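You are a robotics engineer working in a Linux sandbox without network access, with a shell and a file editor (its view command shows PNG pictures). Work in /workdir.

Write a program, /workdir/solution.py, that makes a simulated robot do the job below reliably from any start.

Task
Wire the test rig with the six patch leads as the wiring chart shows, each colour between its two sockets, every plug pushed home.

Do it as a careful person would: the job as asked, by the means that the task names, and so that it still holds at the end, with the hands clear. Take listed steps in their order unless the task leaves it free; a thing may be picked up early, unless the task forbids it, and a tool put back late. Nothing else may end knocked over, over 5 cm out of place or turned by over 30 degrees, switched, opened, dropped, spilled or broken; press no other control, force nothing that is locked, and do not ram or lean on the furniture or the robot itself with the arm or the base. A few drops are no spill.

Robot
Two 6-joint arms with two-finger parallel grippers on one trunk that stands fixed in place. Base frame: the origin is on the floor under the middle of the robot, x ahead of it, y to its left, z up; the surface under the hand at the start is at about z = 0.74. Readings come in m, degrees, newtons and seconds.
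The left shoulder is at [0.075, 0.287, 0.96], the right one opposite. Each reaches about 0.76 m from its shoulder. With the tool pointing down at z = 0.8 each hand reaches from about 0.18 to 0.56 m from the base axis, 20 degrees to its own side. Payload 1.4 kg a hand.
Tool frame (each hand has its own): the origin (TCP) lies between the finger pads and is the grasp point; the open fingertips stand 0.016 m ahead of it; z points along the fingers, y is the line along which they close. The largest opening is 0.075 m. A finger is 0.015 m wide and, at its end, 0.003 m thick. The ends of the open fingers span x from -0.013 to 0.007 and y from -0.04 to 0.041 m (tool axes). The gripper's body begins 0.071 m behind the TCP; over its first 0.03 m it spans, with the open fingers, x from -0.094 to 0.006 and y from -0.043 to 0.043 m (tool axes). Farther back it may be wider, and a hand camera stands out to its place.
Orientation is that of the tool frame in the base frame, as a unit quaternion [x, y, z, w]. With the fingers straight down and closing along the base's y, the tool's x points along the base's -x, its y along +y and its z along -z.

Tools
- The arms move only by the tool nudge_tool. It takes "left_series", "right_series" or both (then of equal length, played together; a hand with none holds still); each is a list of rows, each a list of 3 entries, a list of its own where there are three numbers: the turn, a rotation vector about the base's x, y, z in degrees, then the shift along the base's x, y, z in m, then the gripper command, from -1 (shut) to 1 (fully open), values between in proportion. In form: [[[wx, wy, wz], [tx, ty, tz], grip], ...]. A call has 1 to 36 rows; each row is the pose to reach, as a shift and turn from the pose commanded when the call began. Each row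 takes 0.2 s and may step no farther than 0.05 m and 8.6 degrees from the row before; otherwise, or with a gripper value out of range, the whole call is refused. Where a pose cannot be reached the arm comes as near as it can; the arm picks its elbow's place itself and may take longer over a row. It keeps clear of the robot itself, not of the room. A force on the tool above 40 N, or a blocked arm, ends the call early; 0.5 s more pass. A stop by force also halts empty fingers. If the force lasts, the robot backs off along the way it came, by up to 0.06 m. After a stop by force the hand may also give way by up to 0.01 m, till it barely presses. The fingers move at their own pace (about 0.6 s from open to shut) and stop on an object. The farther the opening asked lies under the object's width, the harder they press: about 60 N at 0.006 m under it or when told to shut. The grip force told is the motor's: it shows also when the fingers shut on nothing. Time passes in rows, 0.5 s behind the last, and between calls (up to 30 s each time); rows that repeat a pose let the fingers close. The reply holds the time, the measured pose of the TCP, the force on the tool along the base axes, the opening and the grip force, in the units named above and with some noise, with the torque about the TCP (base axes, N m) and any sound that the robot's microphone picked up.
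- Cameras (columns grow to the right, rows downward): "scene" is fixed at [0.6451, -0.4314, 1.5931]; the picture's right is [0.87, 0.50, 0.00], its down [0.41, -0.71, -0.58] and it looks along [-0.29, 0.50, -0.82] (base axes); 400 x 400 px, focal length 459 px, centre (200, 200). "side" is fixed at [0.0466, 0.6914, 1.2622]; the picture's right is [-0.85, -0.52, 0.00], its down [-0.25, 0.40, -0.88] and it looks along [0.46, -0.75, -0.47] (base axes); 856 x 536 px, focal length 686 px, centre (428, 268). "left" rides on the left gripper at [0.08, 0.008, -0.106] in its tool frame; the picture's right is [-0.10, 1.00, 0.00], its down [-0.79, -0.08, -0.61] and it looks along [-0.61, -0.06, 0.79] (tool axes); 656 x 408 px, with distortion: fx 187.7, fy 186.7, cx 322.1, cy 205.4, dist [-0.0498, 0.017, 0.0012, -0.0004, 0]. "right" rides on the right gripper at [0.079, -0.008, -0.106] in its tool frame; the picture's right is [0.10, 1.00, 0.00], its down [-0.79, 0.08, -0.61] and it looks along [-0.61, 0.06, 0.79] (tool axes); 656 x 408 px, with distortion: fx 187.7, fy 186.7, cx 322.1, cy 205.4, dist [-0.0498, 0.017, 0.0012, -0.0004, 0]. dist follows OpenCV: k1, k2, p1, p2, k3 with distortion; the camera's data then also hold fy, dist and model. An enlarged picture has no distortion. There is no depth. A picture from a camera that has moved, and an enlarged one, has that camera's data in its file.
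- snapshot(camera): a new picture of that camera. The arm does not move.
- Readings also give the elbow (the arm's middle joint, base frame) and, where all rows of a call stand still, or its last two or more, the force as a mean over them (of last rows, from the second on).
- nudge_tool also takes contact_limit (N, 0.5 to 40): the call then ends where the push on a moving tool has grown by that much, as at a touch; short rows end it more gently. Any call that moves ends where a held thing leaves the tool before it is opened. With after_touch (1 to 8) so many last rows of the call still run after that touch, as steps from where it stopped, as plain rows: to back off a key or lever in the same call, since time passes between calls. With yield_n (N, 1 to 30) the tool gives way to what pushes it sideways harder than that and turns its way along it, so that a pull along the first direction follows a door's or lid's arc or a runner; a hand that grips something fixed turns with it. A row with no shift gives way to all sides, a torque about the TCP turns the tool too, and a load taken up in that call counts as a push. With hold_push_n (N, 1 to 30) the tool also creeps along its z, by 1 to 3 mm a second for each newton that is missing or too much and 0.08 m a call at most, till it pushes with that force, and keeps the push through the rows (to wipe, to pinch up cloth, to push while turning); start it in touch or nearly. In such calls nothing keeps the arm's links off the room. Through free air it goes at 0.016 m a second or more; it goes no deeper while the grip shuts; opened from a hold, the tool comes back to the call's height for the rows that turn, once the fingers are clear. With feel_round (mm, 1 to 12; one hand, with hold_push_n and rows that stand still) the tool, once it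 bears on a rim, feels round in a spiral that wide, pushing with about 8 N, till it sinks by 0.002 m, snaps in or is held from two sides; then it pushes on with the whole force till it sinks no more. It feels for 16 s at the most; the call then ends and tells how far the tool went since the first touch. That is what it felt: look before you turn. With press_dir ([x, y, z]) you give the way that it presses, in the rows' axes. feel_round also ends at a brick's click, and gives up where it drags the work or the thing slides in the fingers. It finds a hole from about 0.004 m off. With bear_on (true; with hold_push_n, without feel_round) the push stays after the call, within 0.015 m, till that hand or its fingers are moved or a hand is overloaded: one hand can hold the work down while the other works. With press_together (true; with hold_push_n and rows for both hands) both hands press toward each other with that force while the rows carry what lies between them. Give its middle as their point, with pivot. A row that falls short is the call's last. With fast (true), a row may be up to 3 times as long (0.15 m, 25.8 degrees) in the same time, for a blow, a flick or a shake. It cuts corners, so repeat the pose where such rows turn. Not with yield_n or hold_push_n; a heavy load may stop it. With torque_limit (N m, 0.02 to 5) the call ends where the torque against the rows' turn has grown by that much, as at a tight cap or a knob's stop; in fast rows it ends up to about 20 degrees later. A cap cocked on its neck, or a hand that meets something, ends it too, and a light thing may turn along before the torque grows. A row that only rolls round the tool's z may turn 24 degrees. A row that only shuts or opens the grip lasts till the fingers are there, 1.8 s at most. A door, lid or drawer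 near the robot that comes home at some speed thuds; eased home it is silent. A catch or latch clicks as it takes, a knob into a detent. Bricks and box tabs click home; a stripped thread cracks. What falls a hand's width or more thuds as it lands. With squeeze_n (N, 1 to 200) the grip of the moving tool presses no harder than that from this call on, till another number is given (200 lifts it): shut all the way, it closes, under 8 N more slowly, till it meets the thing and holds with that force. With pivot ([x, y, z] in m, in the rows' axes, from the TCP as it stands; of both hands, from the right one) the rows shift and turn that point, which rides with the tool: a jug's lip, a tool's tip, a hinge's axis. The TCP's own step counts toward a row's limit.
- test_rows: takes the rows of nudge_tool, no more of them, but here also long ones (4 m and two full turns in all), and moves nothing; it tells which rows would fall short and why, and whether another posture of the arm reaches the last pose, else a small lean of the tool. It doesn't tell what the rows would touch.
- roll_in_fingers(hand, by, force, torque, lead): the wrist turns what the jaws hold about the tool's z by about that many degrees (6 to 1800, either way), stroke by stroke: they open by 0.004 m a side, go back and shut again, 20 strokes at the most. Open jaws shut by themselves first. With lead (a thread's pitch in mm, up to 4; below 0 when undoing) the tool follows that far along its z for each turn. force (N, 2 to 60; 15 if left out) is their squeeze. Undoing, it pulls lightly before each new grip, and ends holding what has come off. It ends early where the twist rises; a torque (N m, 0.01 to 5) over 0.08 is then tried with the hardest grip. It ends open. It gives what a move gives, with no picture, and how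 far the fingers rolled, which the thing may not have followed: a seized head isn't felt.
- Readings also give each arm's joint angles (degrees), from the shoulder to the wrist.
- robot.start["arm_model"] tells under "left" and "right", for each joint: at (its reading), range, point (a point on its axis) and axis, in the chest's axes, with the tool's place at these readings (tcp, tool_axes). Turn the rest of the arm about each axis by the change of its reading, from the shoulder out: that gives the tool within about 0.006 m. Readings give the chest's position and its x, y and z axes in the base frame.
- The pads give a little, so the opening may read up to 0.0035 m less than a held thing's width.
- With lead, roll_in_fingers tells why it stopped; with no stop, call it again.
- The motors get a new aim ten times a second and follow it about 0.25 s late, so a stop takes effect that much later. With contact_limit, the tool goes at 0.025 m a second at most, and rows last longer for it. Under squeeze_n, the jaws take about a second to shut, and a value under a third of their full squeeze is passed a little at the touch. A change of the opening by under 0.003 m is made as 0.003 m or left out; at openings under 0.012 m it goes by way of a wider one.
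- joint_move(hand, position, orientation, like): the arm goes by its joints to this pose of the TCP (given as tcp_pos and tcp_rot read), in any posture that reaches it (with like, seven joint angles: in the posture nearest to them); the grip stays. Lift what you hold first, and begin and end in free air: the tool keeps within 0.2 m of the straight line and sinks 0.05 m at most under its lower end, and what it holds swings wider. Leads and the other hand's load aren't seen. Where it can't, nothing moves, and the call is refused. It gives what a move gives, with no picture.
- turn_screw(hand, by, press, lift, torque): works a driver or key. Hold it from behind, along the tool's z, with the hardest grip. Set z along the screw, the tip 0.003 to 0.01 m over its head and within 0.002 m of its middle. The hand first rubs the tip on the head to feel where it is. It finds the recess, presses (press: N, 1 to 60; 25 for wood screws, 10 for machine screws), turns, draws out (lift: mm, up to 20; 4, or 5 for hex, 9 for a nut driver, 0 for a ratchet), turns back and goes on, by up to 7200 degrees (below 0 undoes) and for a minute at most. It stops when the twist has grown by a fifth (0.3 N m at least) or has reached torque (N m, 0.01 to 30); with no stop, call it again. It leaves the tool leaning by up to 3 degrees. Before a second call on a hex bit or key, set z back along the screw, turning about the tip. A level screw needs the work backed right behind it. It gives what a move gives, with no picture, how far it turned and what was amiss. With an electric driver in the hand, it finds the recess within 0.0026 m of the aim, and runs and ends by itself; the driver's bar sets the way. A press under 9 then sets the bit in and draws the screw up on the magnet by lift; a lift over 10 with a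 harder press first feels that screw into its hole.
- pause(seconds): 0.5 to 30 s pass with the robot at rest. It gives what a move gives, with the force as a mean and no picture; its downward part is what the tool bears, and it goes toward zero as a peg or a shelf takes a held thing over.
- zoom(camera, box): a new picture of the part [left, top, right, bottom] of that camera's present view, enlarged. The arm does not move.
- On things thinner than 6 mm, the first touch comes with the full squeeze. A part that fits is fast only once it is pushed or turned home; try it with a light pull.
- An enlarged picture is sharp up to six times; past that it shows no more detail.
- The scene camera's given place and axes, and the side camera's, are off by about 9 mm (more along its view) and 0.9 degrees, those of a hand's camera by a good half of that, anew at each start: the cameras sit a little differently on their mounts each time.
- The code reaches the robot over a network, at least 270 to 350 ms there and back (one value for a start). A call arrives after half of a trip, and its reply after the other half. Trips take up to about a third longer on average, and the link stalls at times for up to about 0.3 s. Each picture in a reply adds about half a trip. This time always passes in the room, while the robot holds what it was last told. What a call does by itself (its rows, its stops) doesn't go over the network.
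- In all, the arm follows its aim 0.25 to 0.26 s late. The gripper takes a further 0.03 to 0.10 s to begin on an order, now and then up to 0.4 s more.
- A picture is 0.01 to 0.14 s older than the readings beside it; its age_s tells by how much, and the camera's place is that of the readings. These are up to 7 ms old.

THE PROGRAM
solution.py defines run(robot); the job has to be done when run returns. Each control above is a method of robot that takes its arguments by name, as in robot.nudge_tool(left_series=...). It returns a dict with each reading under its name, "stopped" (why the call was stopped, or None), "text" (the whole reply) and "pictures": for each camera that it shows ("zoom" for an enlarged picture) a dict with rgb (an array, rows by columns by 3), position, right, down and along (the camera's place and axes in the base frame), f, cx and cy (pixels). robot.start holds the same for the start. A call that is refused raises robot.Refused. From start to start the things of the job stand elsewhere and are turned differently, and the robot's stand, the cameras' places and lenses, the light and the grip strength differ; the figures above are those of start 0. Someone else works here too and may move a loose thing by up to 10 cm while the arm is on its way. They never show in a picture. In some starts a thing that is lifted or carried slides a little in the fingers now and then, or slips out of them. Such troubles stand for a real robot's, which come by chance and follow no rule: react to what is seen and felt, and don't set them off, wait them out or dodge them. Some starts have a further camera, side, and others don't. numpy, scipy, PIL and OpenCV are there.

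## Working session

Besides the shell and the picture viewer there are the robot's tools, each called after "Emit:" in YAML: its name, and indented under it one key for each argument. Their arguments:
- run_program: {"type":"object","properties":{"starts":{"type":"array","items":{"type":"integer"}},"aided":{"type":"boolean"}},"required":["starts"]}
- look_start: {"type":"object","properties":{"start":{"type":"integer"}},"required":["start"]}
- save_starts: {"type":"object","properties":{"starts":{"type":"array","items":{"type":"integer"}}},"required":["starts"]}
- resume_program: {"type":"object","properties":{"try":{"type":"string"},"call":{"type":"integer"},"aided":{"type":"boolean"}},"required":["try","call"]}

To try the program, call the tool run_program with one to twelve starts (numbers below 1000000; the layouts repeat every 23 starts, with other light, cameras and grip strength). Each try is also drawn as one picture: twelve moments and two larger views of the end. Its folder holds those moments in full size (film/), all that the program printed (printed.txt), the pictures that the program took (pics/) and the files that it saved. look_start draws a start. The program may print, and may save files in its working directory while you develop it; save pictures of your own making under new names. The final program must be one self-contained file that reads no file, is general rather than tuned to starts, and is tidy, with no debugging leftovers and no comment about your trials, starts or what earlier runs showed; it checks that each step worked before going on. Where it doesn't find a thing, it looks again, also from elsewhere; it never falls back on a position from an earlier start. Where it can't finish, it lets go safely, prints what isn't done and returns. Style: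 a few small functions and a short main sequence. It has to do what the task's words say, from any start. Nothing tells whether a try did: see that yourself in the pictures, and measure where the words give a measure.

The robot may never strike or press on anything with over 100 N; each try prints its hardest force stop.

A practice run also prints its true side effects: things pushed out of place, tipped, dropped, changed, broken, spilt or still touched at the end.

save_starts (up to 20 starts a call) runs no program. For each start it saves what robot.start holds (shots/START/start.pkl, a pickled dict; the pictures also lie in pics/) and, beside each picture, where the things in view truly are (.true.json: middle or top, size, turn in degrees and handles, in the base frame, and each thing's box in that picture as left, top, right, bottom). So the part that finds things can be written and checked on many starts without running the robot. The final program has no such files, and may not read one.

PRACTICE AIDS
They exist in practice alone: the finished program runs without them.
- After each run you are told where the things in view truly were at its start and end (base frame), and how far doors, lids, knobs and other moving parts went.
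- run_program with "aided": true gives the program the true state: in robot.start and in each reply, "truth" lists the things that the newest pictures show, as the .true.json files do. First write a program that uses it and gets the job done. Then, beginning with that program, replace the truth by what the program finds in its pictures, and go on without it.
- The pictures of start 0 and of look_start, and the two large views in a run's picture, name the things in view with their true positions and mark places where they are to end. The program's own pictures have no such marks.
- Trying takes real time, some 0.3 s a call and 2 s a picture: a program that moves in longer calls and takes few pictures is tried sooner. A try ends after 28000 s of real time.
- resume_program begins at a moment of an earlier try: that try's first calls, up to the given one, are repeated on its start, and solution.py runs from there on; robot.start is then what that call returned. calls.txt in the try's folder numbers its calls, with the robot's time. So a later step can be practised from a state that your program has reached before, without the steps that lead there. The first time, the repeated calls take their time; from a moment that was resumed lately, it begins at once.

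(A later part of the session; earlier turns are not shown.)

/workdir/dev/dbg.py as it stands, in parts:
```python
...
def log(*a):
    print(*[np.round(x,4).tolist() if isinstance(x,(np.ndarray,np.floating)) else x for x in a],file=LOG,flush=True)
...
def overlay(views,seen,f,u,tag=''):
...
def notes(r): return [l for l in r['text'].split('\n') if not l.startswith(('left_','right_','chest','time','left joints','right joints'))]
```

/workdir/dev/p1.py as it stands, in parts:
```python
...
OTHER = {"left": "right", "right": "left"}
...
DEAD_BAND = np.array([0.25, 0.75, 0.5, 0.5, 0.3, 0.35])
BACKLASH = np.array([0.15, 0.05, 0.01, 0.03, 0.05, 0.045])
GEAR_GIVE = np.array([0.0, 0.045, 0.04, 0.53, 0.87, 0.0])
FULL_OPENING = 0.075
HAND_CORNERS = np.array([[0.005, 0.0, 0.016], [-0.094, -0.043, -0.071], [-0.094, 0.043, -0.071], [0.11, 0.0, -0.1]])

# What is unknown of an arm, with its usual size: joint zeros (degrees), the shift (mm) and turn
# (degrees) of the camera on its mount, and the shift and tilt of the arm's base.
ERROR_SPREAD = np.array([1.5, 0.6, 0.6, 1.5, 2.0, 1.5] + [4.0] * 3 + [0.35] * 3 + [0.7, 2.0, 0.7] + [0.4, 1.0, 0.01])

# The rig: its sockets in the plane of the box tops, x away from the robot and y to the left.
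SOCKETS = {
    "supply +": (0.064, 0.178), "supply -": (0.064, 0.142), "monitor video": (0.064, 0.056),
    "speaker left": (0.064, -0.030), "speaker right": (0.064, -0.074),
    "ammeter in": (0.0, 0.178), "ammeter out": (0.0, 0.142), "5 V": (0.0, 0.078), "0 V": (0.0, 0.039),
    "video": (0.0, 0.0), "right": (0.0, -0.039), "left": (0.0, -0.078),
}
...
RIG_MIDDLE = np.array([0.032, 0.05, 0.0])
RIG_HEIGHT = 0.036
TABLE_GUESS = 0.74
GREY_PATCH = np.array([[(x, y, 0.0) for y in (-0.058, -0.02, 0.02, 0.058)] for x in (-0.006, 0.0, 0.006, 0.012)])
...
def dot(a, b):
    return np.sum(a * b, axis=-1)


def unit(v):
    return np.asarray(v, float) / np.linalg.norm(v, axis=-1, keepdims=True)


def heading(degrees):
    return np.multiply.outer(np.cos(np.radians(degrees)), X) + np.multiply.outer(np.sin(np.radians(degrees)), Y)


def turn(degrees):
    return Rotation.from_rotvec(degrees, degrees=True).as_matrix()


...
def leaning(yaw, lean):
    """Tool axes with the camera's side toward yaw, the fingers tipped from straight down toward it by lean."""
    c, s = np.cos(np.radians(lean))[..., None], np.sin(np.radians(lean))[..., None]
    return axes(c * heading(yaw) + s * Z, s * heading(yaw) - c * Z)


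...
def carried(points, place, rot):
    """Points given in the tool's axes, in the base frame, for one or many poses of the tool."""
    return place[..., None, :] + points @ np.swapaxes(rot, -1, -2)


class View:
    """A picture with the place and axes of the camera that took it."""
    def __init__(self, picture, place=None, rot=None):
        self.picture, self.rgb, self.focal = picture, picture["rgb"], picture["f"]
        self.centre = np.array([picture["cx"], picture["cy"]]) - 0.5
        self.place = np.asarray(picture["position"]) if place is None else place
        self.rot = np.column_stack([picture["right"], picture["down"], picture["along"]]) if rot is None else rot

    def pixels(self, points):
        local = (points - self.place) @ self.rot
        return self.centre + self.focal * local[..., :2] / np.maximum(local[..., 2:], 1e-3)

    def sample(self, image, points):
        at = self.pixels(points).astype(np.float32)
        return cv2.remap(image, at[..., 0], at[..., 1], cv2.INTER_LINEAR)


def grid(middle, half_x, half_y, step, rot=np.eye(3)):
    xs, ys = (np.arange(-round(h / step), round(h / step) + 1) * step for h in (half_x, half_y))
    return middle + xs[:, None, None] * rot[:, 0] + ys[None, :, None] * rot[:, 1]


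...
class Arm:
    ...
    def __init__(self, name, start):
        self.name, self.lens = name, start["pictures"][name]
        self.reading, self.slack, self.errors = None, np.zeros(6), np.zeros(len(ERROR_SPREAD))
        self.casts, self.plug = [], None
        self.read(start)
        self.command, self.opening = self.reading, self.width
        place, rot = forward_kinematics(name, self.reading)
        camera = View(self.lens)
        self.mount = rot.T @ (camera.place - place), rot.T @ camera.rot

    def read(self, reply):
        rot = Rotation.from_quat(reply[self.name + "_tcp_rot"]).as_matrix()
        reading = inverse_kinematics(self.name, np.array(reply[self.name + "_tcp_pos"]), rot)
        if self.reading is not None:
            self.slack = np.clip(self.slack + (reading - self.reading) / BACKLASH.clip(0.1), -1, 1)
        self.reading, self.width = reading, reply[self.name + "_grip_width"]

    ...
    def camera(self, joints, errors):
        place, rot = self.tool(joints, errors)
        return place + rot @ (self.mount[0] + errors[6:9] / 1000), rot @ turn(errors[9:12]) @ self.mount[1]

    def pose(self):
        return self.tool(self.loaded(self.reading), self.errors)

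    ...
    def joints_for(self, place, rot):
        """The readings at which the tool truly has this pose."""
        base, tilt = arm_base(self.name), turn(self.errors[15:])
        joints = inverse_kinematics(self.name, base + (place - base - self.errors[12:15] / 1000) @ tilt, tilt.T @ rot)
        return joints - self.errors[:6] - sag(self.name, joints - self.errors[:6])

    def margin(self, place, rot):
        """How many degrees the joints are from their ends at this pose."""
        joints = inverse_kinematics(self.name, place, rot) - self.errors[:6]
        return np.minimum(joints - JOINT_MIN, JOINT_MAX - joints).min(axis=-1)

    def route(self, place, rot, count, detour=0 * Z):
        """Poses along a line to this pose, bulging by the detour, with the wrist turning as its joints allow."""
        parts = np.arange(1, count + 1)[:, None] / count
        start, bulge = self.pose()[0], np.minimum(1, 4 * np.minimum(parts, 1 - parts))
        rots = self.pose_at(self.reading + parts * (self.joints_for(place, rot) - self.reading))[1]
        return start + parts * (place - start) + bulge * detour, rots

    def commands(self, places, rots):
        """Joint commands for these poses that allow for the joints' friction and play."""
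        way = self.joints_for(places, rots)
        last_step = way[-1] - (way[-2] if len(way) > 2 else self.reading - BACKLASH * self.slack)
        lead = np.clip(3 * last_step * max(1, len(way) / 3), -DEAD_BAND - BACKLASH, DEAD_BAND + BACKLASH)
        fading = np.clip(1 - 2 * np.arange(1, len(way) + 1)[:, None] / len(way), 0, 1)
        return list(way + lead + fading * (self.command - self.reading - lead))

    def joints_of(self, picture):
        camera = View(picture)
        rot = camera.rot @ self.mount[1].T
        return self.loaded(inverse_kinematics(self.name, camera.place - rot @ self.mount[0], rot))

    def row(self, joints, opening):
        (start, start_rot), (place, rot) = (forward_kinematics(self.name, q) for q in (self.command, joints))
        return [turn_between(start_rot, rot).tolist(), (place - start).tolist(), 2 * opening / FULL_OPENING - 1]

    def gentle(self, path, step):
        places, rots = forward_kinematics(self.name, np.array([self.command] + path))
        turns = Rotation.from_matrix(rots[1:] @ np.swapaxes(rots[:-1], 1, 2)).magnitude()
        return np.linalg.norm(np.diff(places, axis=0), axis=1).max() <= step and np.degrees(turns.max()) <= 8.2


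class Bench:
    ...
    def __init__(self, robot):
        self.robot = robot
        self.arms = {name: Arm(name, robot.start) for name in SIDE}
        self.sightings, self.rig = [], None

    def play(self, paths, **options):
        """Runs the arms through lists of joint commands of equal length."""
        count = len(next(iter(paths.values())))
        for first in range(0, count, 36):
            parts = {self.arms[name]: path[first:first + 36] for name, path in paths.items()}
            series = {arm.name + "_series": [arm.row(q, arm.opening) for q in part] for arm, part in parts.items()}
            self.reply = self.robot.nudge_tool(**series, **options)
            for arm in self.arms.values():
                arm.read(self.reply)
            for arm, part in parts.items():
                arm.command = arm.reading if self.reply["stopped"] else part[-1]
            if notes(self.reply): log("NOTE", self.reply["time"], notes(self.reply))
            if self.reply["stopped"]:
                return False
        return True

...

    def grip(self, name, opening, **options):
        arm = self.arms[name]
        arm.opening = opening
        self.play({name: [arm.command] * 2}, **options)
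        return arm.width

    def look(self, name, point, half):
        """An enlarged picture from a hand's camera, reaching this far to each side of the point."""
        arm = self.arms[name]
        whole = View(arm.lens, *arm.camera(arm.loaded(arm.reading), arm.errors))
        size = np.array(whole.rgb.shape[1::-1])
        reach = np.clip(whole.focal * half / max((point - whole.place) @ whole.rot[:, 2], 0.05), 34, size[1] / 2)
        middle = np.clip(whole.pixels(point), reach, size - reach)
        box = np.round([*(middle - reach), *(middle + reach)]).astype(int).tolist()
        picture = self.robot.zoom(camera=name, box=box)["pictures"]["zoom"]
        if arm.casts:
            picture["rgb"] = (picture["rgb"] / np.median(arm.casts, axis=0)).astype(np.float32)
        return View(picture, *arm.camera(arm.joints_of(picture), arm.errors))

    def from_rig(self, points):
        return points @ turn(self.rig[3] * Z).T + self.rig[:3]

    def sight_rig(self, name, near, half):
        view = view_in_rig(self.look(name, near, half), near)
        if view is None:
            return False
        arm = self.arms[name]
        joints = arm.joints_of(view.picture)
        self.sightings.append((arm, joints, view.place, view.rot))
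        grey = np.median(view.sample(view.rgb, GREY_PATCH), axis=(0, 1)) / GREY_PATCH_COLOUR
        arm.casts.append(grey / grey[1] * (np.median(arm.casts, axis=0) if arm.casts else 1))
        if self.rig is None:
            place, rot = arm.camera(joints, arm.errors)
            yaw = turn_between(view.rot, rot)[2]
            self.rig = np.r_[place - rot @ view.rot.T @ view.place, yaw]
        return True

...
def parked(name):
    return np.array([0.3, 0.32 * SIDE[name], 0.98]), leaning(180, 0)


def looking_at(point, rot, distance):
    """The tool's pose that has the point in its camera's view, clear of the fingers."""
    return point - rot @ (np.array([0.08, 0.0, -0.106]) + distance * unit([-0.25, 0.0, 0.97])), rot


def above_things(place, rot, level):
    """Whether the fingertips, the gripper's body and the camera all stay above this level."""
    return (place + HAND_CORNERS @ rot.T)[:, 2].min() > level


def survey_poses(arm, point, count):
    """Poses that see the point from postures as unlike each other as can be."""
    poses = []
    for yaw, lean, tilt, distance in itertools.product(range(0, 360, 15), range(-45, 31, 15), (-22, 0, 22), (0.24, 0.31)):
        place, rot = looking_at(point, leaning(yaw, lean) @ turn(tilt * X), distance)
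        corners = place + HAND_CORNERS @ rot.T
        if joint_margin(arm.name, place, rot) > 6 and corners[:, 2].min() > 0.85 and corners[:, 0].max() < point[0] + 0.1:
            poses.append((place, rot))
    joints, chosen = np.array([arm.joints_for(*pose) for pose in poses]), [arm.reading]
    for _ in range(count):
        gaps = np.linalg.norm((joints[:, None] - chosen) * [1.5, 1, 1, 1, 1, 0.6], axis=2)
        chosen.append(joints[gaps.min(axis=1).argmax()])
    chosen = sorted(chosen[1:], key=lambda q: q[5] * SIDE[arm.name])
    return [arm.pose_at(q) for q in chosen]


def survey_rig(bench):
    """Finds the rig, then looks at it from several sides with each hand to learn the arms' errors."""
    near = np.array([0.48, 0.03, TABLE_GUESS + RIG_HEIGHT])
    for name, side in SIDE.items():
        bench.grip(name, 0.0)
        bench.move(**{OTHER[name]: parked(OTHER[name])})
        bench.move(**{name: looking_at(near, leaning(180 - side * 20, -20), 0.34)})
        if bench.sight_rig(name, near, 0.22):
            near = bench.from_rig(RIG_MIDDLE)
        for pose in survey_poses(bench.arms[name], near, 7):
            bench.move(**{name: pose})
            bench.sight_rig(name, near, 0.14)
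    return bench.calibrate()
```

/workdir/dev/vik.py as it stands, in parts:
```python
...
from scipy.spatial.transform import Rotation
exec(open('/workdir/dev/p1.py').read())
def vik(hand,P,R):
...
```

```bash
cd /workdir; head -16 runs/017_start0/log.txt; echo; head -16 runs/017_start2/log.txt
```

```text
0 0 e [-0.7, 0.2, -0.4] gap [-0.1, -0.08, 0.04, -0.09, -0.27, 0.25] dq [0.3, 0.73, 0.53, -0.59, -0.62, 0.64]
0 1 e [0.3, 0.9, 0.0] gap [0.19, -0.07, 0.04, 0.16, -0.24, -0.01] dq [-0.03, -0.75, 0.57, -0.44, -0.85, 0.63]
0 2 e [-0.6, -2.6, -1.5] gap [-0.08, 0.01, -0.35, 0.06, 0.43, -0.08] dq [0.14, -0.74, 0.22, 0.51, -0.42, -0.2]
0 3 e [-1.4, -1.1, -1.7] gap [0.22, -0.05, -0.29, 0.03, -0.22, 0.31] dq [-0.01, 0.06, -0.74, 0.54, 0.05, -0.0]
1 0 e [-0.2, 0.2, -0.7] gap [-0.13, -0.09, -0.11, 0.16, -0.06, -0.12] dq [0.27, 0.73, 0.38, -0.34, -0.41, 0.27]
1 1 e [-1.3, -0.7, -0.2] gap [0.19, 0.04, -0.01, -0.31, -0.1, 0.16] dq [-0.03, -0.64, -0.46, 0.14, -0.51, -0.16]
1 2 e [0.2, -0.1, 0.2] gap [-0.09, -0.12, 0.18, -0.14, 0.0, 0.03] dq [0.13, 0.36, -0.27, -0.59, -0.5, 0.35]
1 3 e [1.1, 0.9, 0.3] gap [0.18, 0.02, 0.0, 0.34, -0.2, 0.08] dq [-0.05, -0.66, 0.45, -0.24, -0.15, 0.43]
2 0 e [-1.2, 0.8, -0.6] gap [0.02, -0.1, -0.05, -0.05, -0.11, 0.01] dq [-0.32, 0.71, 0.44, -0.56, -0.11, -0.17]
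2 1 e [0.4, 1.3, 0.4] gap [-0.22, -0.04, 0.12, 0.08, 0.01, -0.05] dq [-0.03, -0.72, -0.33, -0.48, -0.26, 0.09]
2 2 e [-2.0, 0.2, 0.0] gap [0.05, -0.02, 0.13, -0.55, -0.12, 0.02] dq [-0.18, -0.74, 0.58, -0.1, 0.02, -0.3]
2 3 e [-0.7, 0.8, 0.1] gap [-0.06, 0.02, 0.04, -0.1, -0.12, -0.06] dq [0.16, -0.72, 0.62, -0.55, -0.39, 0.16]
3 0 e [2.9, 0.3, 3.9] gap [0.23, -0.12, 0.91, -0.28, 0.15, 0.23] dq [-0.17, 0.7, 0.36, -0.78, 0.06, -0.17]
3 1 e [1.4, -0.2, -0.1] gap [-0.08, 0.02, -0.1, 0.4, 0.02, -0.0] dq [0.15, -0.65, 0.35, -0.38, 0.29, 0.31]
3 2 e [-0.8, -0.8, -1.0] gap [0.17, -0.04, -0.13, -0.11, -0.16, 0.03] dq [-0.05, 0.22, -0.58, 0.34, 0.13, -0.03]
3 3 e [2.0, 0.8, 2.9] gap [-0.1, -0.06, 0.66, -0.23, -0.07, -0.03] dq [0.13, -0.52, 0.08, -0.68, -0.34, 0.28]

0 0 e [-0.3, 0.9, -0.1] gap [-0.11, -0.06, -0.02, 0.1, -0.02, -0.16] dq [-0.2, 0.75, 0.47, -0.4, -0.02, -0.13]
0 1 e [-1.2, -0.0, -0.1] gap [-0.01, 0.08, -0.06, -0.21, 0.02, 0.04] dq [-0.23, -0.59, -0.27, 0.24, -0.25, -0.28]
0 2 e [-0.4, 0.8, -0.0] gap [-0.02, -0.02, -0.03, 0.08, -0.04, -0.19] dq [-0.25, 0.65, -0.48, -0.37, 0.18, 0.12]
0 3 e [-0.7, -0.2, 0.4] gap [0.04, 0.07, 0.03, -0.25, 0.18, 0.01] dq [-0.21, -0.17, -0.45, 0.2, -0.09, -0.31]
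1 0 e [-0.5, 0.1, -0.6] gap [-0.12, -0.19, 0.12, -0.12, -0.22, 0.06] dq [0.28, 0.62, 0.61, -0.63, -0.39, 0.46]
1 1 e [-0.9, -1.4, -2.2] gap [0.05, -0.05, -0.39, 0.24, 0.24, -0.27] dq [-0.17, -0.72, 0.22, -0.39, -0.15, 0.19]
1 2 e [-2.5, -1.8, -2.1] gap [-0.11, -0.03, -0.28, -0.26, -0.06, 0.06] dq [0.12, -0.75, -0.73, 0.19, 0.21, -0.25]
1 3 e [1.6, 0.8, 1.4] gap [0.12, 0.03, 0.33, 0.01, -0.01, -0.05] dq [-0.1, -0.72, -0.41, -0.44, -0.28, 0.26]
2 0 e [-0.8, 0.6, -0.9] gap [0.03, -0.06, -0.2, 0.19, -0.05, 0.04] dq [-0.05, 0.75, 0.3, -0.32, -0.15, -0.29]
2 1 e [-2.6, -0.2, 0.3] gap [-0.07, -0.03, 0.21, -0.81, -0.03, -0.11] dq [0.15, -0.7, -0.24, -0.36, -0.3, 0.21]
2 2 e [-0.1, -0.1, 0.3] gap [0.12, 0.09, -0.05, 0.06, 0.12, 0.18] dq [-0.11, -0.61, 0.4, -0.39, -0.18, -0.14]
2 3 e [-0.4, 0.0, 0.1] gap [-0.2, -0.07, 0.06, -0.16, 0.08, 0.06] dq [0.02, 0.61, -0.39, 0.29, 0.35, 0.38]
3 0 e [2.2, 0.2, 0.8] gap [0.21, -0.24, 0.45, 0.1, 0.04, 0.17] dq [-0.19, 0.58, 0.26, -0.39, 0.2, -0.23]
3 1 e [-0.0, -0.7, -0.4] gap [-0.03, -0.41, 0.65, -0.59, -0.04, 0.07] dq [0.19, -1.09, 1.1, -0.14, 0.23, 0.39]
3 2 e [-2.4, -2.1, -2.6] gap [0.19, 0.12, -0.62, 0.01, -0.04, 0.05] dq [-0.03, -0.96, 0.48, -0.44, -0.31, 0.43]
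3 3 e [-1.6, -1.7, -1.7] gap [-0.06, -0.11, -0.18, -0.25, 0.03, -0.08] dq [0.17, 0.57, -0.63, -0.14, -0.28, 0.35]
```

```bash
cd /workdir; cp -r dev dev_old; python3 - <<'E'
s=open('dev/p1.py').read()
def rep(a,b,cnt=1):
    global s
    assert s.count(a)>=1,a
    s=s.replace(a,b)
rep('''GEAR_GIVE = np.array([0.0, 0.045, 0.04, 0.53, 0.87, 0.0])
FULL_OPENING = 0.075
HAND_CORNERS = np.array([[0.005, 0.0, 0.016], [-0.094, -0.043, -0.071], [-0.094, 0.043, -0.071], [0.11, 0.0, -0.1]])
''','''GEAR_GIVE = np.array([0.0, 0.045, 0.04, 0.53, 0.87, 0.0])
MOTOR_GIVE = np.degrees(1 / np.array([80, 80, 80, 10, 10, 10]))

# A hand: its openings; a finger's slanted edge (x) and thickness at places along the tool's z; and points
# on the fingers, the gripper's body and the camera.
FULL_OPENING, OPEN, SHUT = 0.075, 0.022, 0.0
FINGER = np.array([(0.0165, -0.003, 0.003), (0.0, -0.02, 0.006), (-0.02, -0.044, 0.015), (-0.055, -0.094, 0.034)])
HAND_POINTS = np.array([(x, side * (OPEN / 2 + thick), z) for z, back, thick in [*FINGER, *(FINGER[1:] + FINGER[:-1]) / 2]
                        for x in (0.006, back / 2, back) for side in (1, -1)]
                       + [(x, y, z) for x, z in ((-0.094, -0.1), (0.06, -0.09), (0.11, -0.1)) for y in (-0.03, 0.03)])
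''')
rep('''RIG_HEIGHT = 0.036
''','''RIG_HEIGHT, RIG_HALF, CHART_FOOT, STANDING_PLUG = 0.036, np.array([0.075, 0.15, 0.0]), 0.15, 0.046
''')
rep('''        self.casts, self.plug = [], None
''','''        self.casts, self.plug = [], None
''')
a=s.index('    def commands(self'); b=s.index('    def joints_of(')
s=s[:a]+'''    def commands(self, places, rots):
        """Joint commands for these poses that lead the joints by as much as their friction holds them back."""
        band, way = DEAD_BAND + BACKLASH, self.joints_for(places, rots)
        at = self.reading - BACKLASH * self.slack
        lead = np.clip(self.command - at, -band, band)
        strain, path = self.command - at - lead, []
        for k, joints in enumerate(way):
            lead, at = np.clip(lead + 5 * (joints - at), -band, band), joints
            path.append(joints + lead + strain * max(0, 1 - 2 * (k + 1) / len(way)))
        return path

'''+s[b:]
rep('''    def gentle(self, path, step):
''','''    def allowed(self, path):
''')
rep("max() <= step and np.degrees","max() <= 0.045 and np.degrees")
rep("        self.sightings, self.rig = [], None\n","        self.sightings, self.rig, self.wired, self.last_seen = [], None, {}, {}\n")
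a=s.index('    def play(self'); b=s.index('    def grip(self')
s=s[:a]+'''    def play(self, paths):
        """Runs the arms through lists of joint commands of equal length; tells whether they got through."""
        count = len(next(iter(paths.values())))
        for first in range(0, count, 36):
            parts = {self.arms[name]: path[first:first + 36] for name, path in paths.items()}
            series = {arm.name + "_series": [arm.row(q, arm.opening) for q in part] for arm, part in parts.items()}
            self.reply = self.robot.nudge_tool(**series)
            if notes(self.reply) or self.reply["stopped"]: log("NOTE", self.reply["time"], self.reply["stopped"], notes(self.reply))  #D
            for arm in self.arms.values():
                arm.read(self.reply)
            failed = [arm for arm in parts if self.reply["stopped"] or arm.name + " hand out of reach" in self.reply["text"]]
            for arm, part in parts.items():
                arm.command = arm.reading if arm in failed else part[-1]
            if failed:
                return False
        return True

    def follow(self, routes, least=2):
        """Runs the arms along routes, which give a wanted number of poses, in at least so many rows."""
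        for count in range(least, 100):
            paths = {name: self.arms[name].commands(*route(count)) for name, route in routes.items()}
            if all(self.arms[name].allowed(path) for name, path in paths.items()):
                return self.play(paths)
        log("NO ROUTE")  #D
        return False

    def move(self, name, pose, step=0.03):
        """Takes a hand straight to a pose."""
        arm = self.arms[name]
        return self.follow({name: functools.partial(arm.route, *pose)}, int(distance(arm.pose()[0], pose[0]) / step) + 2)

    def shift(self, name, offset, step=0.03):
        place, rot = self.arms[name].pose()
        return self.move(name, (place + offset, rot), step)

    def settle(self, name, pose, within=0.0015):
        """Moves a hand to a pose and corrects it till it is there; tells how far off it stays."""
        for _ in range(3):
            self.move(name, pose, 0.012)
            error = distance(*(carried(0.025 * Z, *each) for each in (pose, self.arms[name].pose())))
            if error < within:
                break
        return error

    def travel(self, **goals):
        """Takes the named hands to their poses by ways that keep clear of the things on the bench."""
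        def cost(arm, route):
            poses = route(14)
            return (np.mean(np.maximum(0.07 - self.clearance(*poses), 0) ** 2) * 100
                    + max(3 - arm.margin(*poses).min(), 0) + 0.03 * np.linalg.norm(route.keywords["detour"]))

        return self.follow({name: min((functools.partial(self.arms[name].route, *goal, detour=up * Z - back * X)
                                       for up in (0, 0.03, 0.06, 0.1) for back in (0, 0.04, 0.08, -0.04)),
                                      key=functools.partial(cost, self.arms[name]))
                            for name, goal in goals.items()})

    def clearance(self, places, rots):
        """How far a hand at these poses stays from the boxes, the standing plugs, the chart and the table."""
        points = self.to_rig(carried(HAND_POINTS, places, rots))
        height = points[..., 2] + RIG_HEIGHT
        beside = np.maximum(abs(points - RIG_MIDDLE) - RIG_HALF, 0) * [1, 1, 0]
        gaps = [height + 0.02, CHART_FOOT + 0.25 * height - points[..., 0],
                np.linalg.norm(beside + points.clip(0) * Z, axis=-1)]
        for socket in self.wired:
            gaps.append(distance(points, [*SOCKETS[socket], 0] + points.clip(0, STANDING_PLUG) * Z) - 0.007)
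        return np.min(gaps, axis=(0, -1))

'''+s[b:]
rep('''    def grip(self, name, opening, **options):
        arm = self.arms[name]
        arm.opening = opening
        self.play({name: [arm.command] * 2}, **options)''','''    def grip(self, name, opening):
        arm = self.arms[name]
        arm.opening = opening
        self.play({name: [arm.command] * 2})''')
rep('''    def sight_rig(self''','''    def to_rig(self, points):
        return (points - self.rig[:3]) @ turn(self.rig[3] * Z)

    def socket(self, name):
        return self.from_rig(np.array([*SOCKETS[name], 0.0]))

    def on_table(self, point):
        """The point at the height of a lying plug's axis."""
        return np.array([point[0], point[1], self.rig[2] - RIG_HEIGHT + PLUG_RADIUS])

    def sight_rig(self''')
rep('''def unit(v):''','''def distance(a, b):
    return np.linalg.norm(a - b, axis=-1)


def unit(v):''')
rep('''def looking_at(point, rot, distance):
    """The tool's pose that has the point in its camera's view, clear of the fingers."""
    return point - rot @ (np.array([0.08, 0.0, -0.106]) + distance * unit([-0.25, 0.0, 0.97])), rot
''','''def looking_at(point, rot, away):
    """The tool's pose that has the point in its camera's view, clear of the fingers."""
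    return point - rot @ (np.array([0.08, 0.0, -0.106]) + away * unit([-0.25, 0.0, 0.97])), rot
''')
a=s.index('def above_things'); b=s.index('def survey_poses')
s=s[:a]+s[b:]
rep("for yaw, lean, tilt, distance in","for yaw, lean, tilt, away in")
rep("turn(tilt * X), distance)","turn(tilt * X), away)")
rep("corners = place + HAND_CORNERS @ rot.T","corners = carried(HAND_POINTS, place, rot)")
rep('''        bench.grip(name, 0.0)
        bench.move(**{OTHER[name]: parked(OTHER[name])})
        bench.move(**{name: looking_at(near, leaning(180 - side * 20, -20), 0.34)})
''','''        bench.arms[name].opening = SHUT
        bench.move(OTHER[name], parked(OTHER[name]), 0.04)
        bench.move(name, looking_at(near, leaning(180 - side * 20, -20), 0.34), 0.04)
''')
rep("            bench.move(**{name: pose})\n","            bench.move(name, pose, 0.04)\n")
open('dev/p1.py','w').write(s)
E
cat > dev/p2.py <<'E'


# ---------------------------------------------------------------- seeing plugs

# A plug: its pin, and the radius of its body at distances behind the body's front.
PIN_LENGTH, PLUG_RADIUS, BODY_LENGTH = 0.016, 0.00625, 0.03
PROFILE = np.array([[0.0, 0.00625], [0.027, 0.00625], [0.03, 0.0045], [0.0301, 0.0033], [0.038, 0.0023]])

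# The leads' colours: for hue (degrees), saturation and the logarithm of brightness, the values at which
# a pixel begins to count, counts fully, still counts fully, and counts no more.
ANY = (-1000, -999, 999, 1000)
COLOURS = {
    "red": ((-30, -20, 8, 16), (0.4, 0.65, 2, 3), (3.2, 3.8, 9, 10)),
    "orange": ((12, 18, 34, 40), (0.55, 0.8, 2, 3), (3.4, 4.0, 9, 10)),
    "yellow": ((36, 42, 64, 72), (0.4, 0.7, 2, 3), (3.4, 4.0, 9, 10)),
    "blue": ((195, 208, 245, 255), (0.35, 0.6, 2, 3), (3.2, 3.8, 9, 10)),
    "white": (ANY, (-2, -1, 0.1, 0.21), (4.5, 5.1, 9, 10)),
    "black": (ANY, (-2, -1, 0.5, 0.8), (-2, -1, 3.75, 4.75)),
}


def likeness(view, colour):
    """From 0 to 1, how much each pixel has this lead's colour; unknown where a finger is in the way."""
    hue, saturation, value = cv2.split(cv2.cvtColor(cv2.GaussianBlur(np.float32(view.rgb), (0, 0), 0.8), cv2.COLOR_RGB2HSV))
    channels = (hue + 60) % 360 - 60, saturation, np.log(value + 1)
    seen = np.float32(np.min([np.interp(c, ends, (0, 1, 1, 0)) for c, ends in zip(channels, COLOURS[colour])], axis=0))
    for outline in view.fingers:
        cv2.fillConvexPoly(seen, outline, np.nan)
    return seen


def plug_template(degrees, step):
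    """A lying plug seen from above: 1 on it, below 0 beside it, with the body's middle in the middle."""
    points = grid(np.zeros(3), 0.026, 0.026, step)
    behind, aside = BODY_LENGTH / 2 - points @ heading(degrees), abs(points @ heading(degrees + 90))
    inside = (behind > 0) & (behind < 0.04) & (aside < np.interp(behind, *PROFILE.T))
    near = (behind > -0.008) & (behind < 0.038) & (aside < PLUG_RADIUS + 0.004) & ~inside
    return (inside / inside.sum() - near / near.sum()).astype(np.float32)


def lying_plugs(view, seen, middle, half):
    """What looks like a plug lying level round this point, as (match, body's middle, pin's direction), best first."""
    step, angles = 0.001, np.arange(0, 360, 10)
    points = grid(middle, half, half, step)
    flat = np.nan_to_num(view.sample(seen, points))
    matches = np.array([cv2.filter2D(flat, -1, plug_template(angle, step)) for angle in angles])
    best = matches.max(axis=0)
    peaks = np.argwhere((best == cv2.dilate(best, np.ones((17, 17)))) & (best > 0.45))
    return sorted(((best[i, j], points[i, j], heading(angles[matches[:, i, j].argmax()])) for i, j in peaks),
                  key=lambda found: -found[0])


def outline(fronts, ways, eye):
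    """Points on the outline of a plug's body as seen from the eye, the last eight on its front, and their normals."""
    toward = unit(eye - fronts)
    aside, facing = unit(np.cross(ways, toward)), dot(ways, toward)[..., None]
    onward, outward = np.cross(toward, aside), -np.sign(facing) * np.cross(aside, ways)
    pairs = [(fronts - behind * ways + PLUG_RADIUS * side, side)
             for side in (aside, -aside) for behind in np.linspace(0.002, 0.025, 12)]
    pairs += [(fronts + PLUG_RADIUS * (np.cos(angle) * outward + np.sin(angle) * aside),
               unit(np.cos(angle) * onward + abs(facing) * np.sin(angle) * aside))
              for angle in np.radians([-50, -42, -34, -26, 26, 34, 42, 50])]
    return [np.stack(column, axis=-2) for column in zip(*pairs)]


def body_match(view, seen, fronts, ways):
    """For many guesses of a plug's pose, from -1 to 1, how well the colour lies inside the outline and not outside."""
    points, normals = outline(fronts, ways, view.place)
    inside, outside = (view.sample(seen, points + gap * normals) for gap in (-0.0013, 0.0013))
    match = np.nan_to_num(np.where(np.isnan(outside), np.minimum(2 * inside - 1, 0), 2 * inside - outside - 1))
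    tail = np.nan_to_num(2 * view.sample(seen, fronts[:, None] - np.array([[0.033], [0.037]]) * ways[:, None]) - 1)
    return 0.6 * match[:, :-8].mean(axis=1) + 0.3 * match[:, -8:].mean(axis=1) + 0.1 * tail.mean(axis=1)


def edges(view, seen, points, normals, reach):
    """Planes through the camera and the colour's edge near each point, and how sharp each edge is."""
    offsets = np.arange(-reach - 0.0008, reach + 0.00081, 0.0001)
    rows = view.sample(seen, points[:, None] + offsets[:, None] * normals[:, None])
    drop = np.nan_to_num(np.lib.stride_tricks.sliding_window_view(rows, 17, axis=1) @ np.sign(np.arange(8, -9, -1)) / 8)
    found = points + offsets[8:-8][drop.argmax(axis=1), None] * normals
    rays = unit(found - view.place)
    return normals - rays * dot(normals, rays)[:, None], np.clip(3 * drop.max(axis=1) - 0.6, 0, 1)


def fit_plug(views, colour, fronts, ways, doubt, known):
    """The plug's front and direction that fit the views, and the shares of its sides and front that were found.

    It starts from the best of many guesses, each with its doubt; known(front, way) gives further misfits in mm."""
    seen = [likeness(view, colour) for view in views]
    best = np.argmax(np.mean([body_match(view, image, fronts, ways) for view, image in zip(views, seen)], axis=0) - doubt)
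    front, way = fronts[best], ways[best]
    for reach in (0.0025, 0.0015, 0.001):
        found = [edges(view, image, *outline(front, way, view.place), reach) for view, image in zip(views, seen)]
        planes, sharp = map(np.array, zip(*found))

        def gaps(values):
            return 1000 * dot(planes, [outline(values[:3], unit(values[3:]), view.place)[0] - view.place for view in views])

        def misfit(values):
            return np.r_[(np.arcsinh(3 * gaps(values)) / 3 * sharp).ravel(), known(values[:3], unit(values[3:])),
                         20 * (values - np.r_[front, 0.03 * way])]

        values = least_squares(misfit, np.r_[front, 0.03 * way], method="lm", max_nfev=100).x
        front, way = values[:3], unit(values[3:])
    good = (abs(gaps(values)) < 0.6) & (sharp > 0.3)
    overlay(views, seen, front, way, colour)  #D
    return front, way, good[:, :-8].mean(), good[:, -8:].mean()
E
python3 - <<'E'
s=open('/workdir/dev/p1.py').read()
s=s.replace('''        self.picture, self.rgb, self.focal = picture, picture["rgb"], picture["f"]
''','''        self.picture, self.rgb, self.focal, self.fingers = picture, picture["rgb"], picture["f"], []
''')
s=s.replace('''        return View(picture, *arm.camera(arm.joints_of(picture), arm.errors))
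''','''        view = View(picture, *arm.camera(arm.joints_of(picture), arm.errors))
        view.fingers = [cv2.convexHull(view.pixels(corners).round().astype(np.int32))
                        for each in self.arms.values() for corners in each.finger_parts()
                        if ((corners - view.place) @ view.rot[:, 2]).min() > 0.02]
        return view
''')
s=s.replace('''    def joints_of(self''','''    def finger_parts(self):
        """The corners of blocks that make up the fingers."""
        inner = self.width / 2 - 0.0003
        return carried(np.array([[(x, side * y, z) for z, back, thick in FINGER[k:k + 2] for x in (0.006, back)
                                  for y in (inner, inner + thick)] for side in (1, -1) for k in range(3)]), *self.pose())

    def joints_of(self''')
open('/workdir/dev/p1.py','w').write(s)
E
```

```text
(no output)
```

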